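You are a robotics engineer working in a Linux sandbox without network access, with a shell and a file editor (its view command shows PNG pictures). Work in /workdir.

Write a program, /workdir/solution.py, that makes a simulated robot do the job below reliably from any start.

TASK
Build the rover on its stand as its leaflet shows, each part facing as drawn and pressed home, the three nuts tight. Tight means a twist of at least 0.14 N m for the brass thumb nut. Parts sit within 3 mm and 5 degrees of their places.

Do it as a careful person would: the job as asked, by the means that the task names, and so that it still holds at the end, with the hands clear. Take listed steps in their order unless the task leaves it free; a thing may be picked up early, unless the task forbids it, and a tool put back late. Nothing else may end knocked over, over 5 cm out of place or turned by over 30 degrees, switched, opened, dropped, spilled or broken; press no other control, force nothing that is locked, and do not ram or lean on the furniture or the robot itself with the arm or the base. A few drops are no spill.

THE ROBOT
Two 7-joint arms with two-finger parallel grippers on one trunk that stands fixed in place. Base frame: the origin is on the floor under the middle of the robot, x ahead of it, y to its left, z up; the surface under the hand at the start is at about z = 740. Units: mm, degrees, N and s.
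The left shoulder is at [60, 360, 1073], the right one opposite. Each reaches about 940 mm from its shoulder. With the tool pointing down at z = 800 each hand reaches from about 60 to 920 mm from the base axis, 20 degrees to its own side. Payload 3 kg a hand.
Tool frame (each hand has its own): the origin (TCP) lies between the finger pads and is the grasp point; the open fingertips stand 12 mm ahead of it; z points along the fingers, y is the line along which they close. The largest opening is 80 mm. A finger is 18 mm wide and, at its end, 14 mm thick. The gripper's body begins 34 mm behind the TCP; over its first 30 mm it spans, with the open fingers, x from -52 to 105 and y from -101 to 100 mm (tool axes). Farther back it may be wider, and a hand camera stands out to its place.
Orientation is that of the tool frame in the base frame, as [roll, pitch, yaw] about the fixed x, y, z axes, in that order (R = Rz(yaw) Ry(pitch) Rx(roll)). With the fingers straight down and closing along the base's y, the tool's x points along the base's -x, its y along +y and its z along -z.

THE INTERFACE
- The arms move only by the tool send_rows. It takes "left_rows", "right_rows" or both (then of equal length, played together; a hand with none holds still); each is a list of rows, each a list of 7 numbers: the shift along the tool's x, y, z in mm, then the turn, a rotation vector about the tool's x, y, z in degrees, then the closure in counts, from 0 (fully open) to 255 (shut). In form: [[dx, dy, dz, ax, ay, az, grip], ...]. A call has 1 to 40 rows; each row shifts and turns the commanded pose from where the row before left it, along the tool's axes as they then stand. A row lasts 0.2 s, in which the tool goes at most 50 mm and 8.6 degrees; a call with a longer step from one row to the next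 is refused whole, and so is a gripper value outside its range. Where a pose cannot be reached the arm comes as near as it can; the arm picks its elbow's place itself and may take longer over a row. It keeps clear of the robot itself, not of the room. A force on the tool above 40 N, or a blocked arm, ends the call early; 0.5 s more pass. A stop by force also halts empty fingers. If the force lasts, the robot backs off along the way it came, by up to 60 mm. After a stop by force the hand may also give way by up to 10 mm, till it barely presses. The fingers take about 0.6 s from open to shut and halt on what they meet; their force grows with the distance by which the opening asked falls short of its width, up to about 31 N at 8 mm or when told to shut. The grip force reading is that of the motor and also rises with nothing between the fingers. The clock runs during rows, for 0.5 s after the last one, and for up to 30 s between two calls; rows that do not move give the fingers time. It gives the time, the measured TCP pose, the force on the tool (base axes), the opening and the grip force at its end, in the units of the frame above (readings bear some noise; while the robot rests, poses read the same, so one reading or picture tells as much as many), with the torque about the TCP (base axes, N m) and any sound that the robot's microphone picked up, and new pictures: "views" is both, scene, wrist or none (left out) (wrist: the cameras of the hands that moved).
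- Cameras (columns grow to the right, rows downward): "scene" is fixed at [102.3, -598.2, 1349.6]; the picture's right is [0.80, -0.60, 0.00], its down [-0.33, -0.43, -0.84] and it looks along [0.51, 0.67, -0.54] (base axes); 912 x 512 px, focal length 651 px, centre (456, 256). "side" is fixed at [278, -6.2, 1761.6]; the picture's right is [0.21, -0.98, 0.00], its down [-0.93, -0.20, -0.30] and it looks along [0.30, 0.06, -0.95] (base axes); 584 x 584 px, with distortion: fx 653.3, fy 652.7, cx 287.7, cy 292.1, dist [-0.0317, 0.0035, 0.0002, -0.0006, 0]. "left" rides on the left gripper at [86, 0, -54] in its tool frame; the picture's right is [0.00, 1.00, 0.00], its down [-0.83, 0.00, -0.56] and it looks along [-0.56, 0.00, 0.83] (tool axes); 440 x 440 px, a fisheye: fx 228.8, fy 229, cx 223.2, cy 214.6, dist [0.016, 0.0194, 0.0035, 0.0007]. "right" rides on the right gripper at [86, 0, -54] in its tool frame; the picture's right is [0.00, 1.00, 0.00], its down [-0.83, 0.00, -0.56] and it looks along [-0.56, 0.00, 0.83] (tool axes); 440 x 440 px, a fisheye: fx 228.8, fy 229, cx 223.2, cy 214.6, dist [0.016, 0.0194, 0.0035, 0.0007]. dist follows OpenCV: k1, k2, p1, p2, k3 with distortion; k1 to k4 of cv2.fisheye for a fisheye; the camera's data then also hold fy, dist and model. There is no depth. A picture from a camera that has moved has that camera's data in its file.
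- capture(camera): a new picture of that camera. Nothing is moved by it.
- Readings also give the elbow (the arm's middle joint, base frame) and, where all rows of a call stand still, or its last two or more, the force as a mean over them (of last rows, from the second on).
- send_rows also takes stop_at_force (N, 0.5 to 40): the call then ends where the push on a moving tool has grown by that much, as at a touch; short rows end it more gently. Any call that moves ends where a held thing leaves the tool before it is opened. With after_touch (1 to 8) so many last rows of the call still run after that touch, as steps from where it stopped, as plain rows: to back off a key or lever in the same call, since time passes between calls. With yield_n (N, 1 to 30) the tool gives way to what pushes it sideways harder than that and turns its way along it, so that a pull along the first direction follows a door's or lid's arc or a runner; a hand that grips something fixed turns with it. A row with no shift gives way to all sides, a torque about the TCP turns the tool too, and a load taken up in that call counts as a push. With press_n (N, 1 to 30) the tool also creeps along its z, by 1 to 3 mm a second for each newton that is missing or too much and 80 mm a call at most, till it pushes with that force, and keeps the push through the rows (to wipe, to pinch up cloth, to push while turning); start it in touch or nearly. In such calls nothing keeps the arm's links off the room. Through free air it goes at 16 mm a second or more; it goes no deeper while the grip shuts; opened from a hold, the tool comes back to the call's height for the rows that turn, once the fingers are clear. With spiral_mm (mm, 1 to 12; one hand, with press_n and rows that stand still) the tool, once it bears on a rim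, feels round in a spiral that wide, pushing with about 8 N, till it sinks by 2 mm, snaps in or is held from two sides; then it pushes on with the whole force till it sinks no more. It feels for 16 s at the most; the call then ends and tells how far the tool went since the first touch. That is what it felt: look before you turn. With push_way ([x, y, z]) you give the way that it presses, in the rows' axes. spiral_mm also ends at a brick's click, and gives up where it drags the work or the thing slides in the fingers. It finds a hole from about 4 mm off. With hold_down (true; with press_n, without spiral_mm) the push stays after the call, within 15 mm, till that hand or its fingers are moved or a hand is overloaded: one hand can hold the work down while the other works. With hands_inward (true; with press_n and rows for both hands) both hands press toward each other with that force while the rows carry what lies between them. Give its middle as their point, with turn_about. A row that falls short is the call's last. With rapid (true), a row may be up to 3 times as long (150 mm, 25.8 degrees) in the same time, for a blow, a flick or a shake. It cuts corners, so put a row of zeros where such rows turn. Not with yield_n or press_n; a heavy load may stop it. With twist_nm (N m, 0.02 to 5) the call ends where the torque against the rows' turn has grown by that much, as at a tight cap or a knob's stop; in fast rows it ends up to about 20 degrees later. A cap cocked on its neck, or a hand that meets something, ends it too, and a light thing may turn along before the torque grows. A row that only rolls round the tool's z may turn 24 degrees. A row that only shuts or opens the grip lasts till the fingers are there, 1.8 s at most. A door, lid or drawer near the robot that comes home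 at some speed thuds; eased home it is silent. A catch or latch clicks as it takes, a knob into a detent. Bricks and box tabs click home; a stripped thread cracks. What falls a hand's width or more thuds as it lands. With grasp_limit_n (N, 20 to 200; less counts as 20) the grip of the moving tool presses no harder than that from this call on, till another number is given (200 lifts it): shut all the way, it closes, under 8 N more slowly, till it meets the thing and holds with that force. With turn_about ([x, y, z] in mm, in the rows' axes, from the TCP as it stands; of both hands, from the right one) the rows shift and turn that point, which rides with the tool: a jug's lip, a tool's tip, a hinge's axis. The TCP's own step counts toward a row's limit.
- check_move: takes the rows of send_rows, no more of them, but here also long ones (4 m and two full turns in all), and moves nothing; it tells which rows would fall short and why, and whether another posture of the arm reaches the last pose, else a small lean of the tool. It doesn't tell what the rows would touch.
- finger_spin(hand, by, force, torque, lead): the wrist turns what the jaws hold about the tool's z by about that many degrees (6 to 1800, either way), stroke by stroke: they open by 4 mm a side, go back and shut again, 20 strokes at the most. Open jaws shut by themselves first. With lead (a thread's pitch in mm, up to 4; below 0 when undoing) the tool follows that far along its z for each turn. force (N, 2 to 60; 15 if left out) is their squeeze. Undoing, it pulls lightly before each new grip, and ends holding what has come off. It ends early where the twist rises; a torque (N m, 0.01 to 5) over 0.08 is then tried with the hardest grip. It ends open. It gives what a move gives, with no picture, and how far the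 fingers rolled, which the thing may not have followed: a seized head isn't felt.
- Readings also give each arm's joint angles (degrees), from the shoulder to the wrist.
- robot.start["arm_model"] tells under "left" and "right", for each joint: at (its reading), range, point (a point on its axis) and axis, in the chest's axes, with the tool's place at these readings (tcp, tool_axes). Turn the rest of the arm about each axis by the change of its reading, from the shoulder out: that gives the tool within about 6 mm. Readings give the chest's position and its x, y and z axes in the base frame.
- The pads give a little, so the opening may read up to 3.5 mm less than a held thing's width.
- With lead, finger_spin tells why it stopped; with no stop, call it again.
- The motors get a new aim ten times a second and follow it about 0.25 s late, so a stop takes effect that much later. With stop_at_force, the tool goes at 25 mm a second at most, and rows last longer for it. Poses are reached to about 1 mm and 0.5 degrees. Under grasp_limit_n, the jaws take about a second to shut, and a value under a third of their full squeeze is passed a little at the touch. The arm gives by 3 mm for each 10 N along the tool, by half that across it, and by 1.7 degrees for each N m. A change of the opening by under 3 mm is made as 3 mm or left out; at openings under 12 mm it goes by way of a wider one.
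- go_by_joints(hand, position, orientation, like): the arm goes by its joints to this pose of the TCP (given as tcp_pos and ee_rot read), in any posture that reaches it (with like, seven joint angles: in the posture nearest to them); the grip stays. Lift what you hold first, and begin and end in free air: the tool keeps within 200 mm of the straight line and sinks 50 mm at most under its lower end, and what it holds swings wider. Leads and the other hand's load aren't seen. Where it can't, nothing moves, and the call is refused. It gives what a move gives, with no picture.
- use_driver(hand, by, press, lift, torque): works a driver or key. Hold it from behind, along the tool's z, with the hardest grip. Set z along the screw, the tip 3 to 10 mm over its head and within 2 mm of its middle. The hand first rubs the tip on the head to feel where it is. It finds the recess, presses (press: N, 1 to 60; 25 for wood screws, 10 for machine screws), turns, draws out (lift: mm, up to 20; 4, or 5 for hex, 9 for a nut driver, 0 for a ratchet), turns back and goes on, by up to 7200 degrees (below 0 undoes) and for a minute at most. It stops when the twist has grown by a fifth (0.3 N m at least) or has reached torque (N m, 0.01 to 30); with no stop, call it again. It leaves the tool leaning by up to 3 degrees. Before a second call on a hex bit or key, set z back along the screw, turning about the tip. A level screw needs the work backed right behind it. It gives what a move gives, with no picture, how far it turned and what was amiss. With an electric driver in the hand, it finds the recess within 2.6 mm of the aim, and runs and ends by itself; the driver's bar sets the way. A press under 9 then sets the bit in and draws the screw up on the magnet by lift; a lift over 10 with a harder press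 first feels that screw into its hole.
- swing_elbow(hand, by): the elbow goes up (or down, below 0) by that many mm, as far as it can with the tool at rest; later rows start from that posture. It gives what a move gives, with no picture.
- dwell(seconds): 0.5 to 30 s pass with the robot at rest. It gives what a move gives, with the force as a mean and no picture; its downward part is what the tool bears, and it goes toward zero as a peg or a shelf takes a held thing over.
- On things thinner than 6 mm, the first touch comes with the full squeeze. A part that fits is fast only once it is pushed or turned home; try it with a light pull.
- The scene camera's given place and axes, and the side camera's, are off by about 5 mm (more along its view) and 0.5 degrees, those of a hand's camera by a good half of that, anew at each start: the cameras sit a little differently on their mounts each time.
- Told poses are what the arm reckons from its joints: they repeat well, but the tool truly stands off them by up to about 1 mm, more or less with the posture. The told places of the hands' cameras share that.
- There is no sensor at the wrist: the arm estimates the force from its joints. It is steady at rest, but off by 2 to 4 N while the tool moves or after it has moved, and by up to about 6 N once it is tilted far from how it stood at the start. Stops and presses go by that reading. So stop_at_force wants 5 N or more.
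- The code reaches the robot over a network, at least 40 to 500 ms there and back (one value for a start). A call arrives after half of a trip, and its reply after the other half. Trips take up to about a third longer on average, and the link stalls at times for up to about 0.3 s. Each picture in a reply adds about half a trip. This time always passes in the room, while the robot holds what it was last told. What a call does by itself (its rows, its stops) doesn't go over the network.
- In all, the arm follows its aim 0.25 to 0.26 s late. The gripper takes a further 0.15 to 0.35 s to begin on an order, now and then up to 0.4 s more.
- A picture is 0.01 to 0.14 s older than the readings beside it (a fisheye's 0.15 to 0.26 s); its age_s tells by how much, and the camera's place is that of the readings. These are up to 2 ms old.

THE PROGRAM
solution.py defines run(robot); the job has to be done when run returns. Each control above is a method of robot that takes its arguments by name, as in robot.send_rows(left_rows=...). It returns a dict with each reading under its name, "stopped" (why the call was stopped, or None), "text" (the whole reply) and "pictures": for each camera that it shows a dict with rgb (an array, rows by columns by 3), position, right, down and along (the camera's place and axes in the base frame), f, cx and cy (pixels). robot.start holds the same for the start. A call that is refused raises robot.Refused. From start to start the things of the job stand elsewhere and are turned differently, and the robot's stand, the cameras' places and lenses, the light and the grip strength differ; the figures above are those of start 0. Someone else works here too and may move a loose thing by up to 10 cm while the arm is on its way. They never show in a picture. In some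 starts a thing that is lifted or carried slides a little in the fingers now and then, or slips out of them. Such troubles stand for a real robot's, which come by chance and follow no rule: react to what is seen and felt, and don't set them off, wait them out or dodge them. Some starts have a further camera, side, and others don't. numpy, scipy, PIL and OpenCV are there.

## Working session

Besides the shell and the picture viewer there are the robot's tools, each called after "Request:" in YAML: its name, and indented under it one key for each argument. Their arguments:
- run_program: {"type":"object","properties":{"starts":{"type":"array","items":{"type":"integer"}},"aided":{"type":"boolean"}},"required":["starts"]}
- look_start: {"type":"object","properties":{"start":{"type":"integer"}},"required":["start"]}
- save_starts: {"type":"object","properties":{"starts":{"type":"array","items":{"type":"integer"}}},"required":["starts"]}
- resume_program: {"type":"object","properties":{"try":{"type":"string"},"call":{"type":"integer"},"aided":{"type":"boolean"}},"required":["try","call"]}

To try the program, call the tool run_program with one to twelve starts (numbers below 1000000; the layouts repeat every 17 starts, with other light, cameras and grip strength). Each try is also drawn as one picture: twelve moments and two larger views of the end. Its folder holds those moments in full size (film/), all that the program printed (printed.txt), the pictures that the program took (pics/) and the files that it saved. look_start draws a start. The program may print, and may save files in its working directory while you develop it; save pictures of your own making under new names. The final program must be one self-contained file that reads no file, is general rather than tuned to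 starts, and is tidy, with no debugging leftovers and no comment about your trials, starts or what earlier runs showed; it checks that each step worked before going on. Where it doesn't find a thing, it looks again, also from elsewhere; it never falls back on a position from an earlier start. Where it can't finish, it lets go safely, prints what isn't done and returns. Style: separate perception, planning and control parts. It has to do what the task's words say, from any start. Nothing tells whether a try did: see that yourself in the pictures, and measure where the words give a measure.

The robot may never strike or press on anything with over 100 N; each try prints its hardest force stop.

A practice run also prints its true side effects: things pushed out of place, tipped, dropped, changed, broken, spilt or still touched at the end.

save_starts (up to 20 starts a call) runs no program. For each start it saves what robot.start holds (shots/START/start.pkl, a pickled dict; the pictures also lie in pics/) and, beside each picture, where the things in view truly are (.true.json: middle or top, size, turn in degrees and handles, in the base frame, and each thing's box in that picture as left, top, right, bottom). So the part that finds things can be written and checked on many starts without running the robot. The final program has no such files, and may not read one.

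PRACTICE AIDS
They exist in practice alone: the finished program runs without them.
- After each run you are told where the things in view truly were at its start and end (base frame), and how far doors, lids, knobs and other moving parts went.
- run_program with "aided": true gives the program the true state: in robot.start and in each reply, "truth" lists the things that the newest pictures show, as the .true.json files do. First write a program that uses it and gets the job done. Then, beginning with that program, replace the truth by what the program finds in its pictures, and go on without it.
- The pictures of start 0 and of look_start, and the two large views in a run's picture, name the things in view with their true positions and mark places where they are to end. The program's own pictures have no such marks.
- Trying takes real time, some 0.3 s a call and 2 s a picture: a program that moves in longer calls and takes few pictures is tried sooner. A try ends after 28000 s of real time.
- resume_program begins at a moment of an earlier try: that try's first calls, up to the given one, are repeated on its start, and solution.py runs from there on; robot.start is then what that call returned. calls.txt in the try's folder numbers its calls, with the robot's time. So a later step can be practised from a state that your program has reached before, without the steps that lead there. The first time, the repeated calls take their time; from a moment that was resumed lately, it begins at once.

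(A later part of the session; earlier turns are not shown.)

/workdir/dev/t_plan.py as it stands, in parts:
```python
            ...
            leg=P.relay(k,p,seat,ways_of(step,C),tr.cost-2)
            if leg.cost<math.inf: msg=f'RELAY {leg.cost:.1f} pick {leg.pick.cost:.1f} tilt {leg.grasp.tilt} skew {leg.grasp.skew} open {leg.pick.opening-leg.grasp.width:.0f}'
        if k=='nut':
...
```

```bash
cd /workdir; sed -i 's/skew {leg.grasp.skew}/rough {leg.grasp.rough}/' dev/t_plan.py; (python3 dev/t_plan.py 0 1 2 3 4 5 6 7 8 > /tmp/a.txt 2>&1 & python3 dev/t_plan.py 9 10 11 12 13 14 15 16 > /tmp/b.txt 2>&1; wait); cat /tmp/a.txt /tmp/b.txt | grep -v "nut [0-3]\.[0-9] .*stroke [12]" | cut -c1-170
```

```text
start 0 [681.  30.]
   radio module 8.0 right g=0.0 tilt=0 pick=7.8 place=0.2 open=44 [655.  51.   0. -61.] RELAY 3.7 pick 1.0 tilt 0 rough True open 16 [4.4s]
start 1 [681. -20.]
start 2 [780.09 -19.41]
   front battery 4.3 left g=0.5 tilt=0 pick=0.1 place=3.7 open=16 [695.  58.   0. -61.]  [10.5s]
   rear battery 4.9 right g=1.3 tilt=-12 pick=2.6 place=0.9 open=16 [689.  52.  14. -75.]  [1.5s]
   yellow motor 8.0 right g=1.6 tilt=24 pick=1.5 place=4.9 open=16 [ 706.   38.   18. -140.] RELAY 3.7 pick 0.1 tilt 0 rough False open 16 [1.3s]
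   blue motor 6.9 right g=0.8 tilt=12 pick=4.4 place=1.7 open=50 [ 702.   48.    6. -154.] RELAY 2.3 pick 0.1 tilt 0 rough False open 16 [1.5s]
   deck 6.3 left g=1.5 tilt=18 pick=4.7 place=0.2 open=58 [ 687.   40.   13. -143.]  [1.4s]
   rear nut 3.8 right g=2.1 tilt=-24 pick=0.2 place=1.5 open=16 [693.  35.  16. -33.]  stroke 9.2 right tilt -24 240 arc 70 [1.2s]
   driver module INF [ 870. -122.] RELAY 29.2 pick 10.7 tilt 38 rough True open 34 [14.0s]
   radio module INF [ 704. -132.] RELAY 5.9 pick 1.5 tilt 12 rough False open 10 [5.7s]
   right wheel 4.0 right g=2.4 tilt=-24 pick=0.1 place=1.4 open=16 [694.  41.  31. -97.]  [0.5s]
start 3 [731. -70.]
   yellow motor 4.1 right g=1.2 tilt=18 pick=2.0 place=0.9 open=16 [ 654.   31.   15. -143.] RELAY 1.7 pick 0.1 tilt 6 rough False open 16 [1.1s]
   rear nut 0.4 right g=0.1 tilt=-6 pick=0.0 place=0.3 open=16 [691.  57.   7. -73.]  stroke 3.2 right tilt -6 280 arc 150 [0.5s]
   driver module 3.8 right g=0.8 tilt=12 pick=1.1 place=1.8 open=16 [704.  70.  11. -58.] RELAY 1.7 pick 0.2 tilt -12 rough False open 16 [0.8s]
start 4 [ 679.54 -119.63]
   rear battery 3.5 right g=0.0 tilt=0 pick=2.4 place=1.2 open=16 [575.  37.   0. -69.]  [1.3s]
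   yellow motor 5.1 right g=0.6 tilt=-6 pick=4.3 place=0.2 open=50 [619.  37.   4.  26.]  [0.7s]
start 5 [731. -70.]
   rear nut 0.5 right g=0.1 tilt=-6 pick=0.1 place=0.3 open=16 [691.  57.   7. -73.]  stroke 3.2 right tilt -6 280 arc 150 [0.5s]
   sensor INF [848.  23.] RELAY 7.2 pick 4.5 tilt 30 rough False open 34 [2.0s]
   driver module 5.1 right g=0.0 tilt=0 pick=5.0 place=0.2 open=16 [684.  57.   0. -65.]  [1.8s]
start 6 [681. -70.]
   driver module 6.0 right g=0.8 tilt=12 pick=5.0 place=0.2 open=16 [661.  60.  12. -54.] RELAY 0.5 pick 0.1 tilt 6 rough False open 16 [1.2s]
start 7 [729.56 -69.58]
   rear battery 8.0 right g=1.0 tilt=0 pick=5.8 place=1.2 open=10 [639.  46.   0. -66.]  [2.9s]
   yellow motor 3.8 left g=0.8 tilt=12 pick=2.1 place=0.9 open=16 [ 697.   47.    8. -145.]  [0.8s]
   rear nut 0.4 right g=0.1 tilt=-6 pick=0.0 place=0.2 open=16 [689.  57.   7. -73.]  stroke 3.1 right tilt 0 10 arc 240 [0.4s]
   driver module INF [ 860. -157.] RELAY 9.3 pick 2.7 tilt -18 rough True open 34 [6.0s]
   radio module INF [ 906. -328.] RELAY 7.8 pick 3.6 tilt 24 rough False open 16 [4.4s]
start 8 [679.64  30.61]
   front battery 3.8 left g=1.0 tilt=0 pick=0.8 place=1.9 open=10 [603.  47.   4. -64.]  [1.5s]
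   sensor INF [ 872. -250.] RELAY 5.8 pick 3.8 tilt -12 rough False open 50 [2.0s]
start 9 [781.04  30.27]
   front battery 3.7 left g=1.0 tilt=0 pick=1.2 place=1.5 open=16 [693.  64.   3. -66.]  [2.8s]
   rear battery 4.5 left g=0.6 tilt=-6 pick=2.7 place=1.2 open=16 [694.  55.   7. -70.]  [1.2s]
   yellow motor 8.7 left g=0.8 tilt=12 pick=6.6 place=1.2 open=58 [ 699.   47.    6. -155.] RELAY 6.0 pick 1.2 tilt -12 rough True open 16 [1.6s]
   blue motor 4.7 right g=1.2 tilt=18 pick=0.1 place=3.5 open=16 [ 708.   44.   11. -147.]  [1.9s]
   deck 6.3 left g=0.9 tilt=6 pick=4.4 place=1.0 open=16 [ 698.   55.    3. -154.] RELAY 2.2 pick 0.2 tilt 0 rough False open 16 [0.9s]
   rear nut 3.9 left g=0.7 tilt=-18 pick=0.1 place=3.1 open=16 [705.  45.  10.  30.]  stroke 8.6 left tilt -24 190 arc 80 [1.7s]
   sensor 3.6 left g=0.1 tilt=6 pick=3.3 place=0.2 open=50 [690.  63.   6. -60.]  [1.3s]
   driver module INF [879. 193.] RELAY 8.2 pick 2.7 tilt 18 rough False open 16 [6.0s]
   radio module INF [644. -78.] RELAY 8.7 pick 1.0 tilt 6 rough False open 16 [6.5s]
   right wheel 4.9 right g=2.0 tilt=-18 pick=0.1 place=2.8 open=16 [686.  23.  21. -88.]  [0.5s]
start 10 [731. -20.]
   yellow motor 5.0 right g=0.8 tilt=12 pick=3.7 place=0.5 open=50 [ 691.   45.    8. -146.]  [1.1s]
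   rear nut 1.3 right g=0.3 tilt=-12 pick=0.1 place=0.9 open=16 [685.  47.  10. -42.]  stroke 4.1 right tilt -18 270 arc 120 [0.7s]
   driver module INF [647.  88.] RELAY 1.9 pick 1.0 tilt 0 rough False open 16 [1.9s]
start 11 [681. -70.]
start 12 [779.63 -69.27]
   front battery 4.0 right g=1.0 tilt=0 pick=1.1 place=1.9 open=16 [676.  59.   3. -69.]  [3.6s]
   rear battery 9.7 left g=0.8 tilt=-12 pick=2.5 place=6.3 open=16 [710.  51.  10. -66.] RELAY 2.9 pick 1.6 tilt 0 rough False open 16 [2.0s]
   yellow motor 5.7 right g=0.8 tilt=12 pick=1.1 place=3.8 open=16 [ 712.   52.    6. -153.]  [2.2s]
   rear nut 2.1 right g=0.7 tilt=-18 pick=0.1 place=1.3 open=16 [691.  41.  12. -33.]  stroke 6.9 right tilt -18 250 arc 100 [0.4s]
   sensor INF [ 851. -180.] RELAY 8.0 pick 4.7 tilt -12 rough True open 60 [2.2s]
   driver module 14.1 right g=2.4 tilt=12 pick=7.6 place=4.0 open=58 [ 697.   48.    6. -152.] RELAY 5.7 pick 0.2 tilt -6 rough False open 16 [5.2s]
   left wheel 4.1 left g=1.5 tilt=-18 pick=0.1 place=2.5 open=16 [700.  26.  16. -82.]  [0.5s]
start 13 [680.89  30.25]
   right sleeve 4.5 left g=0.6 tilt=-6 pick=3.7 place=0.2 open=16 [608.  39.   8. -65.]  [1.5s]
   driver module 10.0 right g=1.6 tilt=0 pick=6.9 place=1.5 open=58 [ 694.   60.    0. -147.] RELAY 5.0 pick 0.1 tilt -6 rough True open 16 [4.5s]
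   radio module 3.8 right g=1.6 tilt=0 pick=1.2 place=1.0 open=16 [661.  52.   0.  29.]  [1.5s]
start 14 [680.8 -70. ]
   driver module INF [684.  53.] RELAY 4.2 pick 0.0 tilt 6 rough True open 16 [4.9s]
start 15 [681. -70.]
   rear battery 4.9 left g=1.3 tilt=-12 pick=2.7 place=0.9 open=34 [644.  40.  16. -68.]  [3.5s]
   radio module 4.9 right g=2.1 tilt=0 pick=1.9 place=0.9 open=16 [618.  46.   0.  21.]  [2.1s]
start 16 [681.  30.]
   sensor INF [ 857. -186.] RELAY 10.8 pick 7.6 tilt 18 rough True open 60 [2.0s]
```

```bash
cd /workdir && ls && ls src dev && wc -l src/* && cat dev/x_drop.py && cat dev/build.py
```

```text
dev
old
pics
runs
shots
solution.py
src
src_011
src_012
start0
dev:
__pycache__
ba0.py
build.py
cal0.npy
cal8.pkl
camlib.py
chassis.pkl
chassis2.pkl
chassis3.pkl
colours.pkl
ctl0.py
ctl1.py
ed.py
fit2.py
fit3.py
fit4.py
fit_chassis.py
fit_parts.py
lay.py
layouts.pkl
lg.sh
lib.py
logview.py
mont.py
names.py
o1.py
o2.py
rl.py
shapes0.py
t_b2.py
t_bench.py
t_bias.py
t_cal.py
t_cal2.py
t_cal3.py
t_cal4.py
t_cal5.py
t_cls.py
t_col.py
t_dbg.py
t_find.py
t_gap.py
t_gap2.py
t_out.py
t_pick.py
t_plan.py
t_res.py
t_right.py
t_seat.py
t_seat2.py
t_slide.py
t_st2.py
t_stock.py
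t_stuck.py
t_w.py
true8_12.pkl
true8_13.pkl
true8_14.pkl
true8_2.pkl
true8_22.pkl
true8_4.pkl
true8_7.pkl
true8_8.pkl
true8_9.pkl
vw.py
x_drop.py
x_edge.py
x_probe.py

src:
a_geometry.py
b_shapes.py
c_render.py
d_fit.py
e_find.py
e_work.py
f_plan.py
g_arm.py
h_job.py
z_dev.py
   112 src/a_geometry.py
   284 src/b_shapes.py
   208 src/c_render.py
   161 src/d_fit.py
   257 src/e_find.py
   182 src/e_work.py
   402 src/f_plan.py
   156 src/g_arm.py
   496 src/h_job.py
    22 src/z_dev.py
  2280 total
_rng = np.random.default_rng(START)
_done = set()
_insert = Builder.insert
def _dropping_insert(self, arm, step, place):
    fresh = step.name not in _done
    _done.add(step.name)
    if fresh and START % 2 == 0 and _rng.random() < (0.25 if step.kind in ('sleeve', 'nut') else 0.45):
        goal = place.part @ inverse(arm.load.pose)
        poses = sum(self.legs(arm, moved(goal, -self.work.way(step) * (step.entry + 14))), [])
        n = int(len(poses) * 0.9 * _rng.random() ** 2)
        arm.move(*poses[:n + 1])
        tilt = _rng.uniform(-35, 35) * (step.kind not in ('deck', 'wheel'))
        arm.move(raised(arm.aim, 8) @ turn(y=tilt))
        log('DROP', step.name, (arm.pose @ arm.load.pose)[:3, 3], 'tilt', tilt); print('drop', step.name)
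        arm.opening = min(80, arm.width + 12); arm.move(rest=2)
        arm.move(raised(arm.aim, 25))
        arm.opening = 0; arm.move(rest=5)
    _insert(self, arm, step, place)
Builder.insert = _dropping_insert
"""python3 dev/build.py final | dev [extra.py]"""
import sys,glob,re
mode=sys.argv[1]
parts=[open(f).read().strip('\n') for f in sorted(glob.glob('/workdir/src/[a-i]_*.py'))]
text='\n\n\n'.join(parts)+'\n'
if mode=='final':
    text=''.join(l for l in text.splitlines(True) if not l.rstrip().endswith('#dev'))
else:
    text+='\n\n'+open('/workdir/src/z_dev.py').read()
    for f in sys.argv[2:]: text+='\n\n'+open(f).read()
open('/workdir/solution.py','w').write(text)
compile(text,'solution.py','exec'); print(len(text.splitlines()),'lines')
```

```bash
cd /workdir && cat src/a_geometry.py src/b_shapes.py
```

```text
import contextlib
import functools
import itertools
import math

import cv2
import numpy as np
from scipy.ndimage import maximum_filter1d, minimum_filter1d
from scipy.spatial import ConvexHull
from scipy.spatial.transform import Rotation

# ----------------------------------------------------------------------------
# Geometry.  A pose is a 4 x 4 matrix; lengths are in mm, angles in degrees.
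# ----------------------------------------------------------------------------

UP = np.array([0.0, 0.0, 1.0])


def shift(x=0.0, y=0.0, z=0.0):
    pose = np.eye(4)
    pose[:3, 3] = x, y, z
    return pose


def turn(x=0.0, y=0.0, z=0.0):
    """The pose that turns by a rotation vector."""
    pose = np.eye(4)
    pose[:3, :3] = cv2.Rodrigues(np.radians([float(x), float(y), float(z)]))[0]
    return pose


def nudge(step):
    """The pose for six numbers: a shift and a rotation vector."""
    pose = turn(*step[3:6])
    pose[:3, 3] = step[:3]
    return pose


def six(pose):
    """The inverse of nudge."""
    return np.r_[pose[:3, 3], Rotation.from_matrix(pose[:3, :3]).as_rotvec(degrees=True)]


def inverse(pose):
    out = np.eye(4)
    out[:3, :3] = pose[:3, :3].T
    out[:3, 3] = -pose[:3, 3] @ pose[:3, :3]
    return out


def carry(pose, points):
    return np.asarray(points, float) @ pose[:3, :3].T + pose[:3, 3]


def placed(pose, position):
    """The same orientation at another position."""
    out = pose.copy()
    out[:3, 3] = position
    return out


def moved(pose, vector):
    return placed(pose, pose[:3, 3] + vector)


def raised(pose, height):
    return moved(pose, height * UP)


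def spun(pose, point, angle):
    """A pose turned about the upright line through a point."""
    return shift(*point) @ turn(z=angle) @ shift(*-np.asarray(point)) @ pose


def apart(a, b):
    """The distance and the angle between two poses."""
    way = six(inverse(a) @ b)
    return length(way[:3]), length(way[3:])


def heading(vector):
    return math.degrees(math.atan2(vector[1], vector[0]))


def wrap(angle):
    return (angle + 180.0) % 360.0 - 180.0


def length(vector):
    return float(np.linalg.norm(vector))


def dot(a, b):
    """The scalar product along the last axis, which is kept."""
    return (a * b).sum(-1, keepdims=True)


def unit(vectors):
    return vectors / np.sqrt(dot(vectors, vectors) + 1e-18)


def across(vectors, axis):
    """What is left of vectors without their share along a unit axis."""
    return vectors - dot(vectors, axis) * axis


def angle_between(a, b):
    return np.degrees(np.arccos(np.clip(dot(unit(a), unit(b))[..., 0], -1, 1)))


def first(pair):
    return pair[0]
# ----------------------------------------------------------------------------
# The kit.  Shapes are lists of solids.  A part's frame has its origin in the
# middle of its underside and the axes of the rover: x to the rear, z up.
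# ----------------------------------------------------------------------------

# Colours as multiples of the colour of the bench.
COLOURS = dict(
    bench=(1, 1, 1), vague=(1, 1, 1), plate=(1.15, .98, 1.08), tab=(1.35, 1.12, 1.2), black=(.33, .28, .32),
    white=(1.5, 1.28, 1.36), yellow=(1.62, 1.14, .35), blue=(.48, .68, 1.28), red=(1.15, .33, .31), orange=(1.65, .75, .33),
    green=(.62, 1.02, .56), board=(.33, .65, .49), teal=(.27, .65, .72), purple=(.72, .42, .87), brass=(1.25, .85, .32),
    steel=(1.08, .94, 1), finger=(1.1, .98, 1.1), hole=(.36, .32, .32))
MATERIALS = list(COLOURS)
VAGUE = MATERIALS.index("vague")


class Solid:
    """A box, or a cylinder along its own z."""

    def __init__(self, material, pose, half, round_=False):
        self.material, self.pose, self.half, self.round = MATERIALS.index(material), pose, np.array(half, float), round_


def about(middle, size):
    return middle - size / 2, middle + size / 2


def box(material, x, y, z):
    low, high = np.sort([x, y, z]).T
    return Solid(material, shift(*(low + high) / 2), (high - low) / 2)


def rod(material, radius, x, y, z):
    """A cylinder along that one of x, y, z which is given as a span."""
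    axis = [isinstance(value, tuple) for value in (x, y, z)].index(True)
    pose = shift(np.mean(x), np.mean(y), np.mean(z)) @ (turn(y=90), turn(x=90), turn())[axis]
    return Solid(material, pose, (radius, radius, np.ptp((x, y, z)[axis]) / 2), True)


def socket(material, x, y, inner, wall, z):
    return ([box(material, about(x + s * (inner[0] + wall) / 2, wall), about(y, inner[1] + 2 * wall), z) for s in (-1, 1)]
            + [box(material, about(x, inner[0]), about(y + s * (inner[1] + wall) / 2, wall), z) for s in (-1, 1)])


def slab(material, x, y, z):
    """A plate whose rounded corners are left out of any comparison."""
    return [box(material, x, y, z)] + [rod("vague", 2.5, a, b, (z[0], z[1] + 0.1))
                                       for a in (x[0] + 1, x[1] - 1) for b in (y[0] + 1, y[1] - 1)]


STUDS = ((58, 0), (-24, 41), (-24, -41))
STUD_TOP = 37.8
BENCH_TOP = 740.0
CHASSIS_HEIGHT = 30.0
CRADLE_HEIGHT = 31.0


def chassis_shape():
    shape = slab("plate", (-80, 80), (-51, 51), (-3, 0)) + socket("black", -69, 0, (10.7, 22.8), 2.6, (0, 6.2))
    for x in (-40, -8):
        shape += [box("black", about(x, 20.7), about(0, 52.7), (0, 2.1)), box("white", about(x + 1, 3), about(12, 6), (0, 2.3)),
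                  box("white", about(x, 8), about(-12, 2), (0, 2.3)), box("white", about(x, 2), about(-12, 8), (0, 2.3))]
        for s, colour in ((1, "black"), (-1, "red")):
            shape.append(box(colour, about(x, 13.7), about(s * 27.3, 3.2), (0, 12.7)))
            shape += [box("black", about(x + t * 9, 2.9), about(s * 17.5, 6.7), (0, 9.2)) for t in (-1, 1)]
    for s, colour in ((1, "yellow"), (-1, "blue")):
        shape += socket(colour, 44, s * 38, (64.3, 19.4), 3.4, (0, 5.2))
    return shape + [rod("steel", 2.7, x, y, (0, STUD_TOP)) for x, y in STUDS]


def stand_shape():
    """The stand has the frame of a chassis that sits in the middle of it."""
    shape = [box("tab", about(82.5, 4.6), about(0, 40), (-25, 2.6)), box("tab", (-100, 100), about(0, 111.4), (-28, -25))]
    for s in (-1, 1):
        shape.append(box("tab", about(-82.5, 4.6), about(s * 32, 24), (-25, 2.6)))
        shape += [box("tab", about(x, 20), about(s * 53.8, 4.6), (-25, 2.6)) for x in (-55, 15)]
    return shape


def battery_shape():
    return [rod("green", 7, 0, (-10.8, 25), 7), rod("red", 7, 0, (-23.8, -10.8), 7),
            rod("steel", 2.3, 0, (-25, -23.8), 7), rod("steel", 5, 0, (25, 25.2), 7)]


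def motor_shape(colour, side):
    can = rod("steel", 1, (-28.5, -12), 0, 11)
    can.half[:2] = 9.5, 8.5
    return [box(colour, (-4, 32), about(0, 19), (0, 22)), box(colour, (-12, -4), about(0, 18.5), (0, 20)), can,
            box("black", (-32, -28.5), about(0, 15), about(11, 20)),
            rod("tab", 3.6, 20.2, (side * 9, side * 16.3), 12), rod("tab", 2.3, 20.2, (side * 16.3, side * 27.5), 12)]


def bumper_shape():
    return [box("orange", about(0, 13.6), about(0, 55.6), (7.6, 17)), box("black", about(0, 10), about(0, 22), (0, 7.6)),
            box("orange", (-13.9, -11.4), about(0, 75.3), (8.5, 16.8))] + [
                rod("steel", 2.3, (-11.4, -6.8), y, 12.3) for y in (-20, 20)]


def sleeve_shape():
    return [rod("white", 7.1, 0, 0, (0, 28)), rod("hole", 3.2, 0, 0, (-0.1, 28.1))]


def deck_shape():
    shape = slab("board", (-56, 56), (-50, 50), (0, 2.2)) + socket("teal", -44, 0, (10, 22.1), 3.3, (2.2, 8.5))
    shape += socket("red", 12, 33, (22.1, 10), 3.3, (2.2, 8.5)) + socket("purple", 12, -33, (22.1, 10), 3.3, (2.2, 8.5))
    shape += [box("black", about(-3.8, 20), about(0, 20), (2.2, 20.3)), box("black", about(20, 12), about(0, 12), (2.2, 3.7))]
    return shape + [rod("plate", 3.4, x - 16, y, (-0.05, 2.25)) for x, y in STUDS]


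def nut_shape():
    return [rod("brass", 10.8, 0, 0, (5.3, 15.5)), rod("brass", 6.9, 0, 0, (0, 5.3))]


def module_shape(colour, can, post):
    return [box(colour, about(0, 33.7), about(0, 21.8), (7.4, 10)), box("black", about(0, 22), about(0, 10), (0, 7.4)),
            box("steel", about(can[0], can[1]), about(0, can[2]), (10, can[3])), rod("black", post[1], post[0], 0, (10, post[2]))]


def sensor_shape():
    shape = [box("teal", (4.4, 7), about(0, 43.4), (7.6, 28)), box("black", about(1.4, 10), about(0, 22), (0, 7.6))]
    for y in (-13.1, 13.1):
        shape += [rod("steel", 7.8, (-6.4, 4.4), y, 18.3), rod("hole", 6.5, (-6.5, -6.4), y, 18.3)]
    return shape


def wheel_shape():
    """The wheel's origin is its centre; the hub faces -y."""
    return [rod("black", 27.8, 0, about(0, 17.6), 0), rod("white", 20.8, 0, about(0, 18), 0),
            rod("orange", 7, 0, (-9.8, 0), 0), rod("hole", 1.2, 0, (0, 9.1), 0)]


def cradle_shape():
    """The cradle has the frame of the wheel that stands in it."""
    return [box("plate", (-36, 36), (-14, 14), (-31, -28))] + [
        box("plate", (s * 15, s * 24), (-14, 14), (-28, -21)) for s in (-1, 1)]


def finger_shape(width):
    shape = []
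    for s in (-1, 1):
        near, pad, back = s * width / 2, s * (width / 2 + 8.5), s * (width / 2 + 14)
        shape += [box("black", (-9, 9), (near, pad), (-6, 12)), box("finger", (-9, 9), (pad, back), (-6, 12)),
                  Solid("finger", shift(0, near + s * 16, -13) @ turn(x=s * 30), (10, 3.5, 10)),
                  box("finger", (-10.5, 10.5), (near + s * 13, near + s * 25), (-36, -22))]
    return shape


HAND = [box("finger", (-16, 16), (-95, 95), (-38, -34)), box("finger", (-19.5, 19.5), (-100, 100), (-58, -38)),
        box("finger", (-26, 26), (-104, 104), (-110, -58)), box("black", (-52, 26), (-18, 18), (-85, -47)),
        box("black", (68, 105), (-15, 15), (-74, -37)), box("black", (28, 86), (-10, 10), (-100, -58)),
        box("finger", (-55, 55), (-55, 55), (-260, -100))]
SHAPES = {
    "chassis": chassis_shape(), "stand": stand_shape(), "battery": battery_shape(), "bumper": bumper_shape(), "sleeve": sleeve_shape(),
    "yellow motor": motor_shape("yellow", 1), "blue motor": motor_shape("blue", -1), "deck": deck_shape(),
    "nut": nut_shape(), "sensor": sensor_shape(), "wheel": wheel_shape(), "cradle": cradle_shape(),
    "cradled wheel": wheel_shape() + cradle_shape(),
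    "radio": module_shape("purple", (-3.5, 16.6, 17.6, 18), (12, 2.1, 39.5)),
    "driver": module_shape("red", (-4.5, 15, 18, 20.2), (10.5, 4.3, 20.2))}
ROUND = {"battery": 1, "wheel": 1, "sleeve": 2, "nut": 2}


def stands_on_end(kind, pose):
    """Whether a part looks the same when it is turned about the upright."""
    return kind in ROUND and abs(pose[2, ROUND[kind]]) > 0.99


def surface(shape, spacing):
    """Points all over a shape."""
    clouds = []
    for solid in shape:
        if solid.material != VAGUE:
            axes = [np.linspace(-1, 1, int(2 * half / spacing) + 2) for half in solid.half]
            points = np.vstack([np.stack(np.meshgrid(*axes[:k], (-1, 1), *axes[k + 1:]), -1).reshape(-1, 3) for k in range(3)])
            if solid.round:
                points[:, :2] *= (np.abs(points[:, :2]).max(1) / (np.hypot(points[:, 0], points[:, 1]) + 1e-9))[:, None]
            clouds.append(carry(solid.pose, points * solid.half))
    return np.vstack(clouds).astype(np.float32)


@functools.lru_cache(maxsize=None)
def cloud(kind, spacing):
    return surface(SHAPES[kind], spacing)


@functools.lru_cache(maxsize=None)
def centre_of_mass(kind):
    solids = [solid for solid in SHAPES[kind] if solid.material != VAGUE]
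    return np.average([solid.pose[:3, 3] for solid in solids], 0, [solid.half.prod() for solid in solids])


@functools.lru_cache(maxsize=None)
def hull(kind):
    return ConvexHull(cloud(kind, 1.5) - centre_of_mass(kind))


def poise(kind, pose):
    """How high a part's centre of mass lies above its lowest point."""
    return -(hull(kind).points[hull(kind).vertices] @ pose[2, :3]).min()


def grounded(kind, pose):
    """A part's pose, raised or lowered till it touches the bench."""
    return raised(pose, BENCH_TOP + poise(kind, pose) - carry(pose, centre_of_mass(kind))[2])


def leaning(kind, pose):
    """The angle by which a part is off the upright."""
    return abs(angle_between(pose[:3, 1], UP) - 90) if ROUND.get(kind) == 1 else angle_between(pose[:3, 2], UP)


def has_fallen(kind, pose):
    return leaning(kind, pose) > 8 or apart(grounded(kind, pose), pose)[0] > 4


@functools.lru_cache(maxsize=None)
def rests(kind):
    """The different poses in which a part can lie on the bench, the upright one first."""
    def look(pose):
        if kind not in ROUND:
            return pose[2, :3]
        return abs(pose[2, 2]) if kind == "sleeve" else pose[2, ROUND[kind]]

    tips = [turn(z=yaw) @ turn(x=5) @ turn(z=-yaw) for yaw in range(0, 360, 30)]
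    faces = [turn(*Rotation.align_vectors(-UP, face[:3])[0].as_rotvec(degrees=True)) for face in hull(kind).equations]
    found = [np.eye(4)]
    for pose in sorted(faces, key=lambda pose: poise(kind, pose)):
        if all(length(look(pose) - look(other)) > 0.2 for other in found):
            if min(poise(kind, tip @ pose) for tip in tips) > poise(kind, pose) - 0.1:
                found.append(pose)
    return [grounded(kind, pose) for pose in found]


@functools.lru_cache(maxsize=None)
def lean_at_rest(kind, up):
    """How far off the upright a part ends when it is let go on the bench; up is the upright in its frame till then."""
    up, corners = unit(np.array(up)), hull(kind).points[hull(kind).vertices]
    ways = unit(np.array([way for way in itertools.product(range(-2, 3), repeat=3) if any(way)], float))
    while True:
        ups = np.vstack([up, unit(up + 0.035 * unit(across(ways, up)))])
        best = ((corners @ ups.T).min(0) + 0.003 * np.eye(len(ups))[0]).argmax()
        if not best:
            return abs(angle_between(up, np.eye(3)[1]) - 90) if ROUND.get(kind) == 1 else angle_between(up, UP)
        up = ups[best]


class Step:
    """One part of the leaflet: its seat in the chassis's frame, and the way that it goes in.

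    It can first touch at the distance entry from its seat; nearer than inside it has found its socket."""

    def __init__(self, name, kind, seat, entry, inside, snaps=False, way=(0, 0, -1)):
        self.name, self.kind, self.seat, self.entry, self.inside = name, kind, seat, entry, inside
        self.snaps, self.way = snaps, np.array(way, float)


STUD_NAMES = "rear", "left", "right"
STEPS = [
    Step("front battery", "battery", shift(-40, 0, 2.1), 11, 5.5, True),
    Step("rear battery", "battery", shift(-8, 0, 2.1), 11, 5.5, True),
    Step("bumper", "bumper", shift(-68.5, 0, 0.3), 6.5, 3.8, True),
    Step("yellow motor", "yellow motor", shift(44, 38, 0), 5.5, 3.2, True),
    Step("blue motor", "blue motor", shift(44, -38, 0), 5.5, 3.2, True),
    *(Step(name + " sleeve", "sleeve", shift(*stud), STUD_TOP, 1.5) for name, stud in zip(STUD_NAMES, STUDS)),
    Step("deck", "deck", shift(16, 0, 28), 10, 2.2),
    *(Step(name + " nut", "nut", shift(*stud, 30.2), 8, 8) for name, stud in zip(STUD_NAMES, STUDS)),
    Step("sensor", "sensor", shift(-29.4, 0, 30.6), 6.5, 3.8, True),
    Step("driver module", "driver", shift(28, 33, 30.6), 6.5, 3.8, True),
    Step("radio module", "radio", shift(28, -33, 30.6), 6.5, 3.8, True),
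    Step("left wheel", "wheel", shift(64, 62.5, 11.5) @ turn(z=180), 12, 6, True, (0, -1, 0)),
    Step("right wheel", "wheel", shift(64, -62.5, 11.5), 12, 6, True, (0, 1, 0))]

# Where the fingers may hold each part: the middle of the pinch, the yaw of the tool, the width between the fingers,
# and how far the fingertips may reach past the middle, best first.
PINCHES = {
    "battery": [((0, 0, 7), 90, 14, (3.5, 2.3, 1.2))],
    "bumper": [((1.5, 0, 12.3), 0, 55.6, (5, 3)), ((-3.55, 0, 12.3), 90, 20.7, (5, 3))],
    "yellow motor": [((2, 0, 14), 0, 19, (6, 3.5))],
    "blue motor": [((2, 0, 14), 0, 19, (6, 3.5))],
    "sleeve": [((0, 0, 20), 0, 14.2, (6, 3))],
    "deck": [((-3.8, 0, 14), 90, 20, (5.5, 3.5)), ((-3.8, 0, 14), 0, 20, (4, 2))],
    "nut": [((0, 0, 10.4), 0, 21.6, (2.8, 1.5, 0))],
    "sensor": [((0.3, 0, 19), 90, 13.4, (5.5, 3)), ((5.7, 0, 23), 0, 43.4, (4, 2))],
    **dict.fromkeys(("driver", "radio"), [((x, 0, 8.7), yaw, width, (4.5, 2.5))
                                          for x, yaw, width in ((0, 90, 33.7), (3.5, 0, 21.8), (7, 0, 21.8))]),
    "wheel": [((0, -2, 0), 90, 55.6, (6.5, 4)), ((0, -5, 0), 90, 55.6, (5, 2.5))]}
```

```bash
cd /workdir && cat src/g_arm.py src/z_dev.py
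```

```text
# ----------------------------------------------------------------------------
# Control: one arm
# ----------------------------------------------------------------------------


class Setback(Exception):
    """Something didn't go as planned; the step can be tried again."""


class Load:
    """A part in a hand: where it came from, its pose in the tool's frame, and the view of it as it was taken."""

    def __init__(self, kind, grasp, origin, pose, view):
        self.kind, self.grasp, self.origin, self.view = kind, grasp, origin, view
        self.pose = self.pose_as_taken = pose


class Arm:
    """One arm with its hand and camera.  aim is the pose that the rows sent so far add up to."""

    def __init__(self, robot, side):
        self.robot, self.side = robot, side
        self.linkage = Linkage(robot.start, side)
        self.camera = Camera(robot.start["pictures"][side])
        self.snapped, self.parked, self.load = False, False, None
        self._read(robot.start)
        self.aim, self.opening = self.pose.copy(), 80.0

    def _read(self, reply):
        self.reply = reply
        self.pose = shift(*reply[self.side + "_tcp_pos"])
        self.pose[:3, :3] = Rotation.from_euler("xyz", reply[self.side + "_ee_rot"], degrees=True).as_matrix()
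        self.width = reply[self.side + "_gripper_width"]
        self.force = np.array(reply[self.side + "_ft_force"], float)
        self.torque = np.array(reply[self.side + "_torque"], float)
        self.joints = reply[self.side + "_joint angles"]
        self.snapped |= "snap" in reply["text"].partition("heard")[2]
        return reply

    @property
    def empty(self):
        return self.width < 2

    def _rows(self, poses, step):
        """Rows of tenths of a mm or degree, each with the aim that it leads to."""
        rows, aim, last = [], self.aim, self.aim
        for pose in poses:
            way = six(inverse(last) @ pose)
            count = math.ceil(max(length(way[:3]) / step, length(way[3:]) / 8.3) - 0.004)
            for share in range(1, count + 1):
                row = np.round(six(inverse(aim) @ last @ nudge(way * share / count)), 1)
                aim = aim @ nudge(row)
                rows.append((row, aim))
            last = pose if count else last
        return rows

    def _send(self, rows, rest, bearing=False, **options):
        rows = rows + [(np.zeros(6), rows[-1][1] if rows else self.aim)] * rest
        for start in range(0, len(rows), 40):
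            batch = rows[start:start + 40]
            grip = int(np.clip(round(255 * (1 - self.opening / 80)), 0, 255))
            numbers = [[float(value) for value in row] + [grip] for row, _ in batch]
            reply = self._read(self.robot.send_rows(**{self.side + "_rows": numbers}, **options))
            distance, angle = apart(batch[-1][1], self.pose)
            short = bool(reply["stopped"]) or (not bearing and (distance > 6 or angle > 4))
            log_call(self, len(batch), options, distance, angle)  #dev
            self.aim = self.pose.copy() if short or "press_n" in options else batch[-1][1]
            if self.load and "left the tool" in str(reply["stopped"]) and not self.empty:
                self.move(rest=4)
            if self.load and self.empty:
                raise Setback("the part slipped out of the fingers")
            if short:
                return False
        return True

    def move(self, *poses, step=45.0, rest=0, **options):
        """Go through the poses and stand still for some rows.  Tells whether the last pose was reached."""
        return self._send(self._rows(poses, step), rest, **options)

    def roll(self, angle):
        """Turn about the tool's own z, which may go faster than other turns."""
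        count = math.ceil(abs(angle) / 23.5)
        row = np.array([0, 0, 0, 0, 0, round(angle / count, 1)])
        return self._send([(row, self.aim @ nudge(row * (n + 1))) for n in range(count)], 0)

    def circle(self, centre, angle, sink=0.0, **options):
        """Turn clockwise about the upright through a point, sinking a little on the way."""
        shares = np.linspace(0, 1, math.ceil(abs(angle) / (4 if options else 8)) + 1)[1:]
        return self.move(*(raised(spun(self.aim, centre, -angle * share), -sink * share) for share in shares), **options)

    def rise(self, height=Planner.LOOK_HEIGHT):
        self.move(raised(self.aim, 12), raised(self.aim, height), step=12)

    def settle(self, goal, within=0.35):
        """Go to a pose in free air, then take out what the joints' friction leaves."""
        reached = self.move(goal, step=12, rest=1)
        for _ in range(2):
            if reached and max(apart(self.pose, goal)) > within:
                self.aim = self.pose.copy()
                reached = self.move(goal, rest=1)
        return reached

    def feel(self, goal, step=3):
        """Go slowly toward a pose.  A touch counts when it is felt twice at one place.  Tells whether the way was free."""
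        touched = None
        for _ in range(5):
            if self.move(goal, step=step, stop_at_force=7):
                return True
            if touched is not None and apart(touched, self.pose)[0] < 1.5:
                break
            touched = self.pose
        return False

    def spiral(self, way, force, width):
        """Feel round for a hole, pushing along a way."""
        self.move(rest=3, press_n=force, spiral_mm=width, push_way=[float(value) for value in way @ self.pose[:3, :3]])

    def push(self, way, forces):
        """Bear straight along a way with one force after another till something snaps, then ease off."""
        idle, free = self.force, True
        for force in forces:
            missing = force * way + self.force - idle
            free = self.move(moved(self.aim, 0.15 * missing + 0.22 * (missing @ way) * way), step=3, rest=1, bearing=True)
            if self.snapped or not free:
                break
        if free:
            self.move(placed(self.aim, self.pose[:3, 3]), step=5, rest=1)

    def jaws(self, opening, rest=1):
        self.opening = opening
        self.move(rest=rest)

    def let_go(self, opening):
        held, self.load = self.width, None
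        for more in 0, 3, 6:
            self.jaws(min(max(opening, held + 3) + more, 80), 2)
            if self.width > held + 1.8:
                return

    def askew(self):
        """Whether the elbow or the wrist has wandered far from its plain posture."""
        return abs(self.joints[2]) > 45 or abs(self.joints[4]) > 115

    def straighten(self):
        if abs(self.joints[2]) > 25 or abs(self.joints[4]) > 60:
            position, orientation = (self.reply[self.side + name] for name in ("_tcp_pos", "_ee_rot"))
            with contextlib.suppress(self.robot.Refused):
                self._read(self.robot.go_by_joints(hand=self.side, position=position, orientation=orientation, like=[0, -20, 0, 140, 0, 60, 0]))
                log_call(self, 0, {'joints': 1}, 0, 0)  #dev
                self.aim = self.pose.copy()

    def view(self):
        self.move(rest=1)
        reply = self.robot.capture(camera=self.side)
        count_picture()  #dev
        return View(self.camera, reply["pictures"][self.side], self.pose, self.width)
import os, pickle, re, time
np.set_printoptions(suppress=True, linewidth=220, precision=1)
START = int((re.findall(r'start(\d+)', os.getcwd()) or [0])[-1])
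_LOG = [None, 0, 0.0]
def log(*a):
    if _LOG[0] is None: _LOG[0] = open('log.txt', 'a')
    print(f'[{_LOG[1]} t={_LOG[2]:.0f}]', *[f'{x:.2f}' if isinstance(x, float) else x for x in a], file=_LOG[0], flush=True)
def log_call(arm, n, options, distance, angle):
    _LOG[1] += 1; _LOG[2] = arm.reply['t']
    heard = re.findall('heard.*', arm.reply['text'])
    opts = {k: v for k, v in options.items() if k != 'push_way'}
    log('   .', arm.side[0], f'n={n}', opts or '', arm.pose[:3, 3], f'yaw={yaw_and_lean(arm.pose)[0]:.0f} err={distance:.1f}/{angle:.1f} w={arm.width}', 'F', arm.force,
        'T', arm.torque.round(2).tolist(), 'q', np.round(arm.joints).astype(int), (arm.reply['stopped'] or '')[:130], *heard)
_PIC = [0]
def count_picture():
    _PIC[0] += 1; _LOG[1] += 1
def keep(label, view, scene):
    side = 'left' if view.camera is _CAMS.get('left') else 'right'
    rec = dict(label=label, pic=_PIC[0], call=_LOG[1], side=side, tool=view.tool, width=view.width, mount=view.camera.mount, bench=view.camera.bench,
               scene=[([(s.material, s.pose, s.half, s.round) for s in shape], pose) for shape, pose in scene])
    pickle.dump(rec, open('views.pkl', 'ab')); log('    pic', _PIC[0], label)
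_CAMS = {}
```

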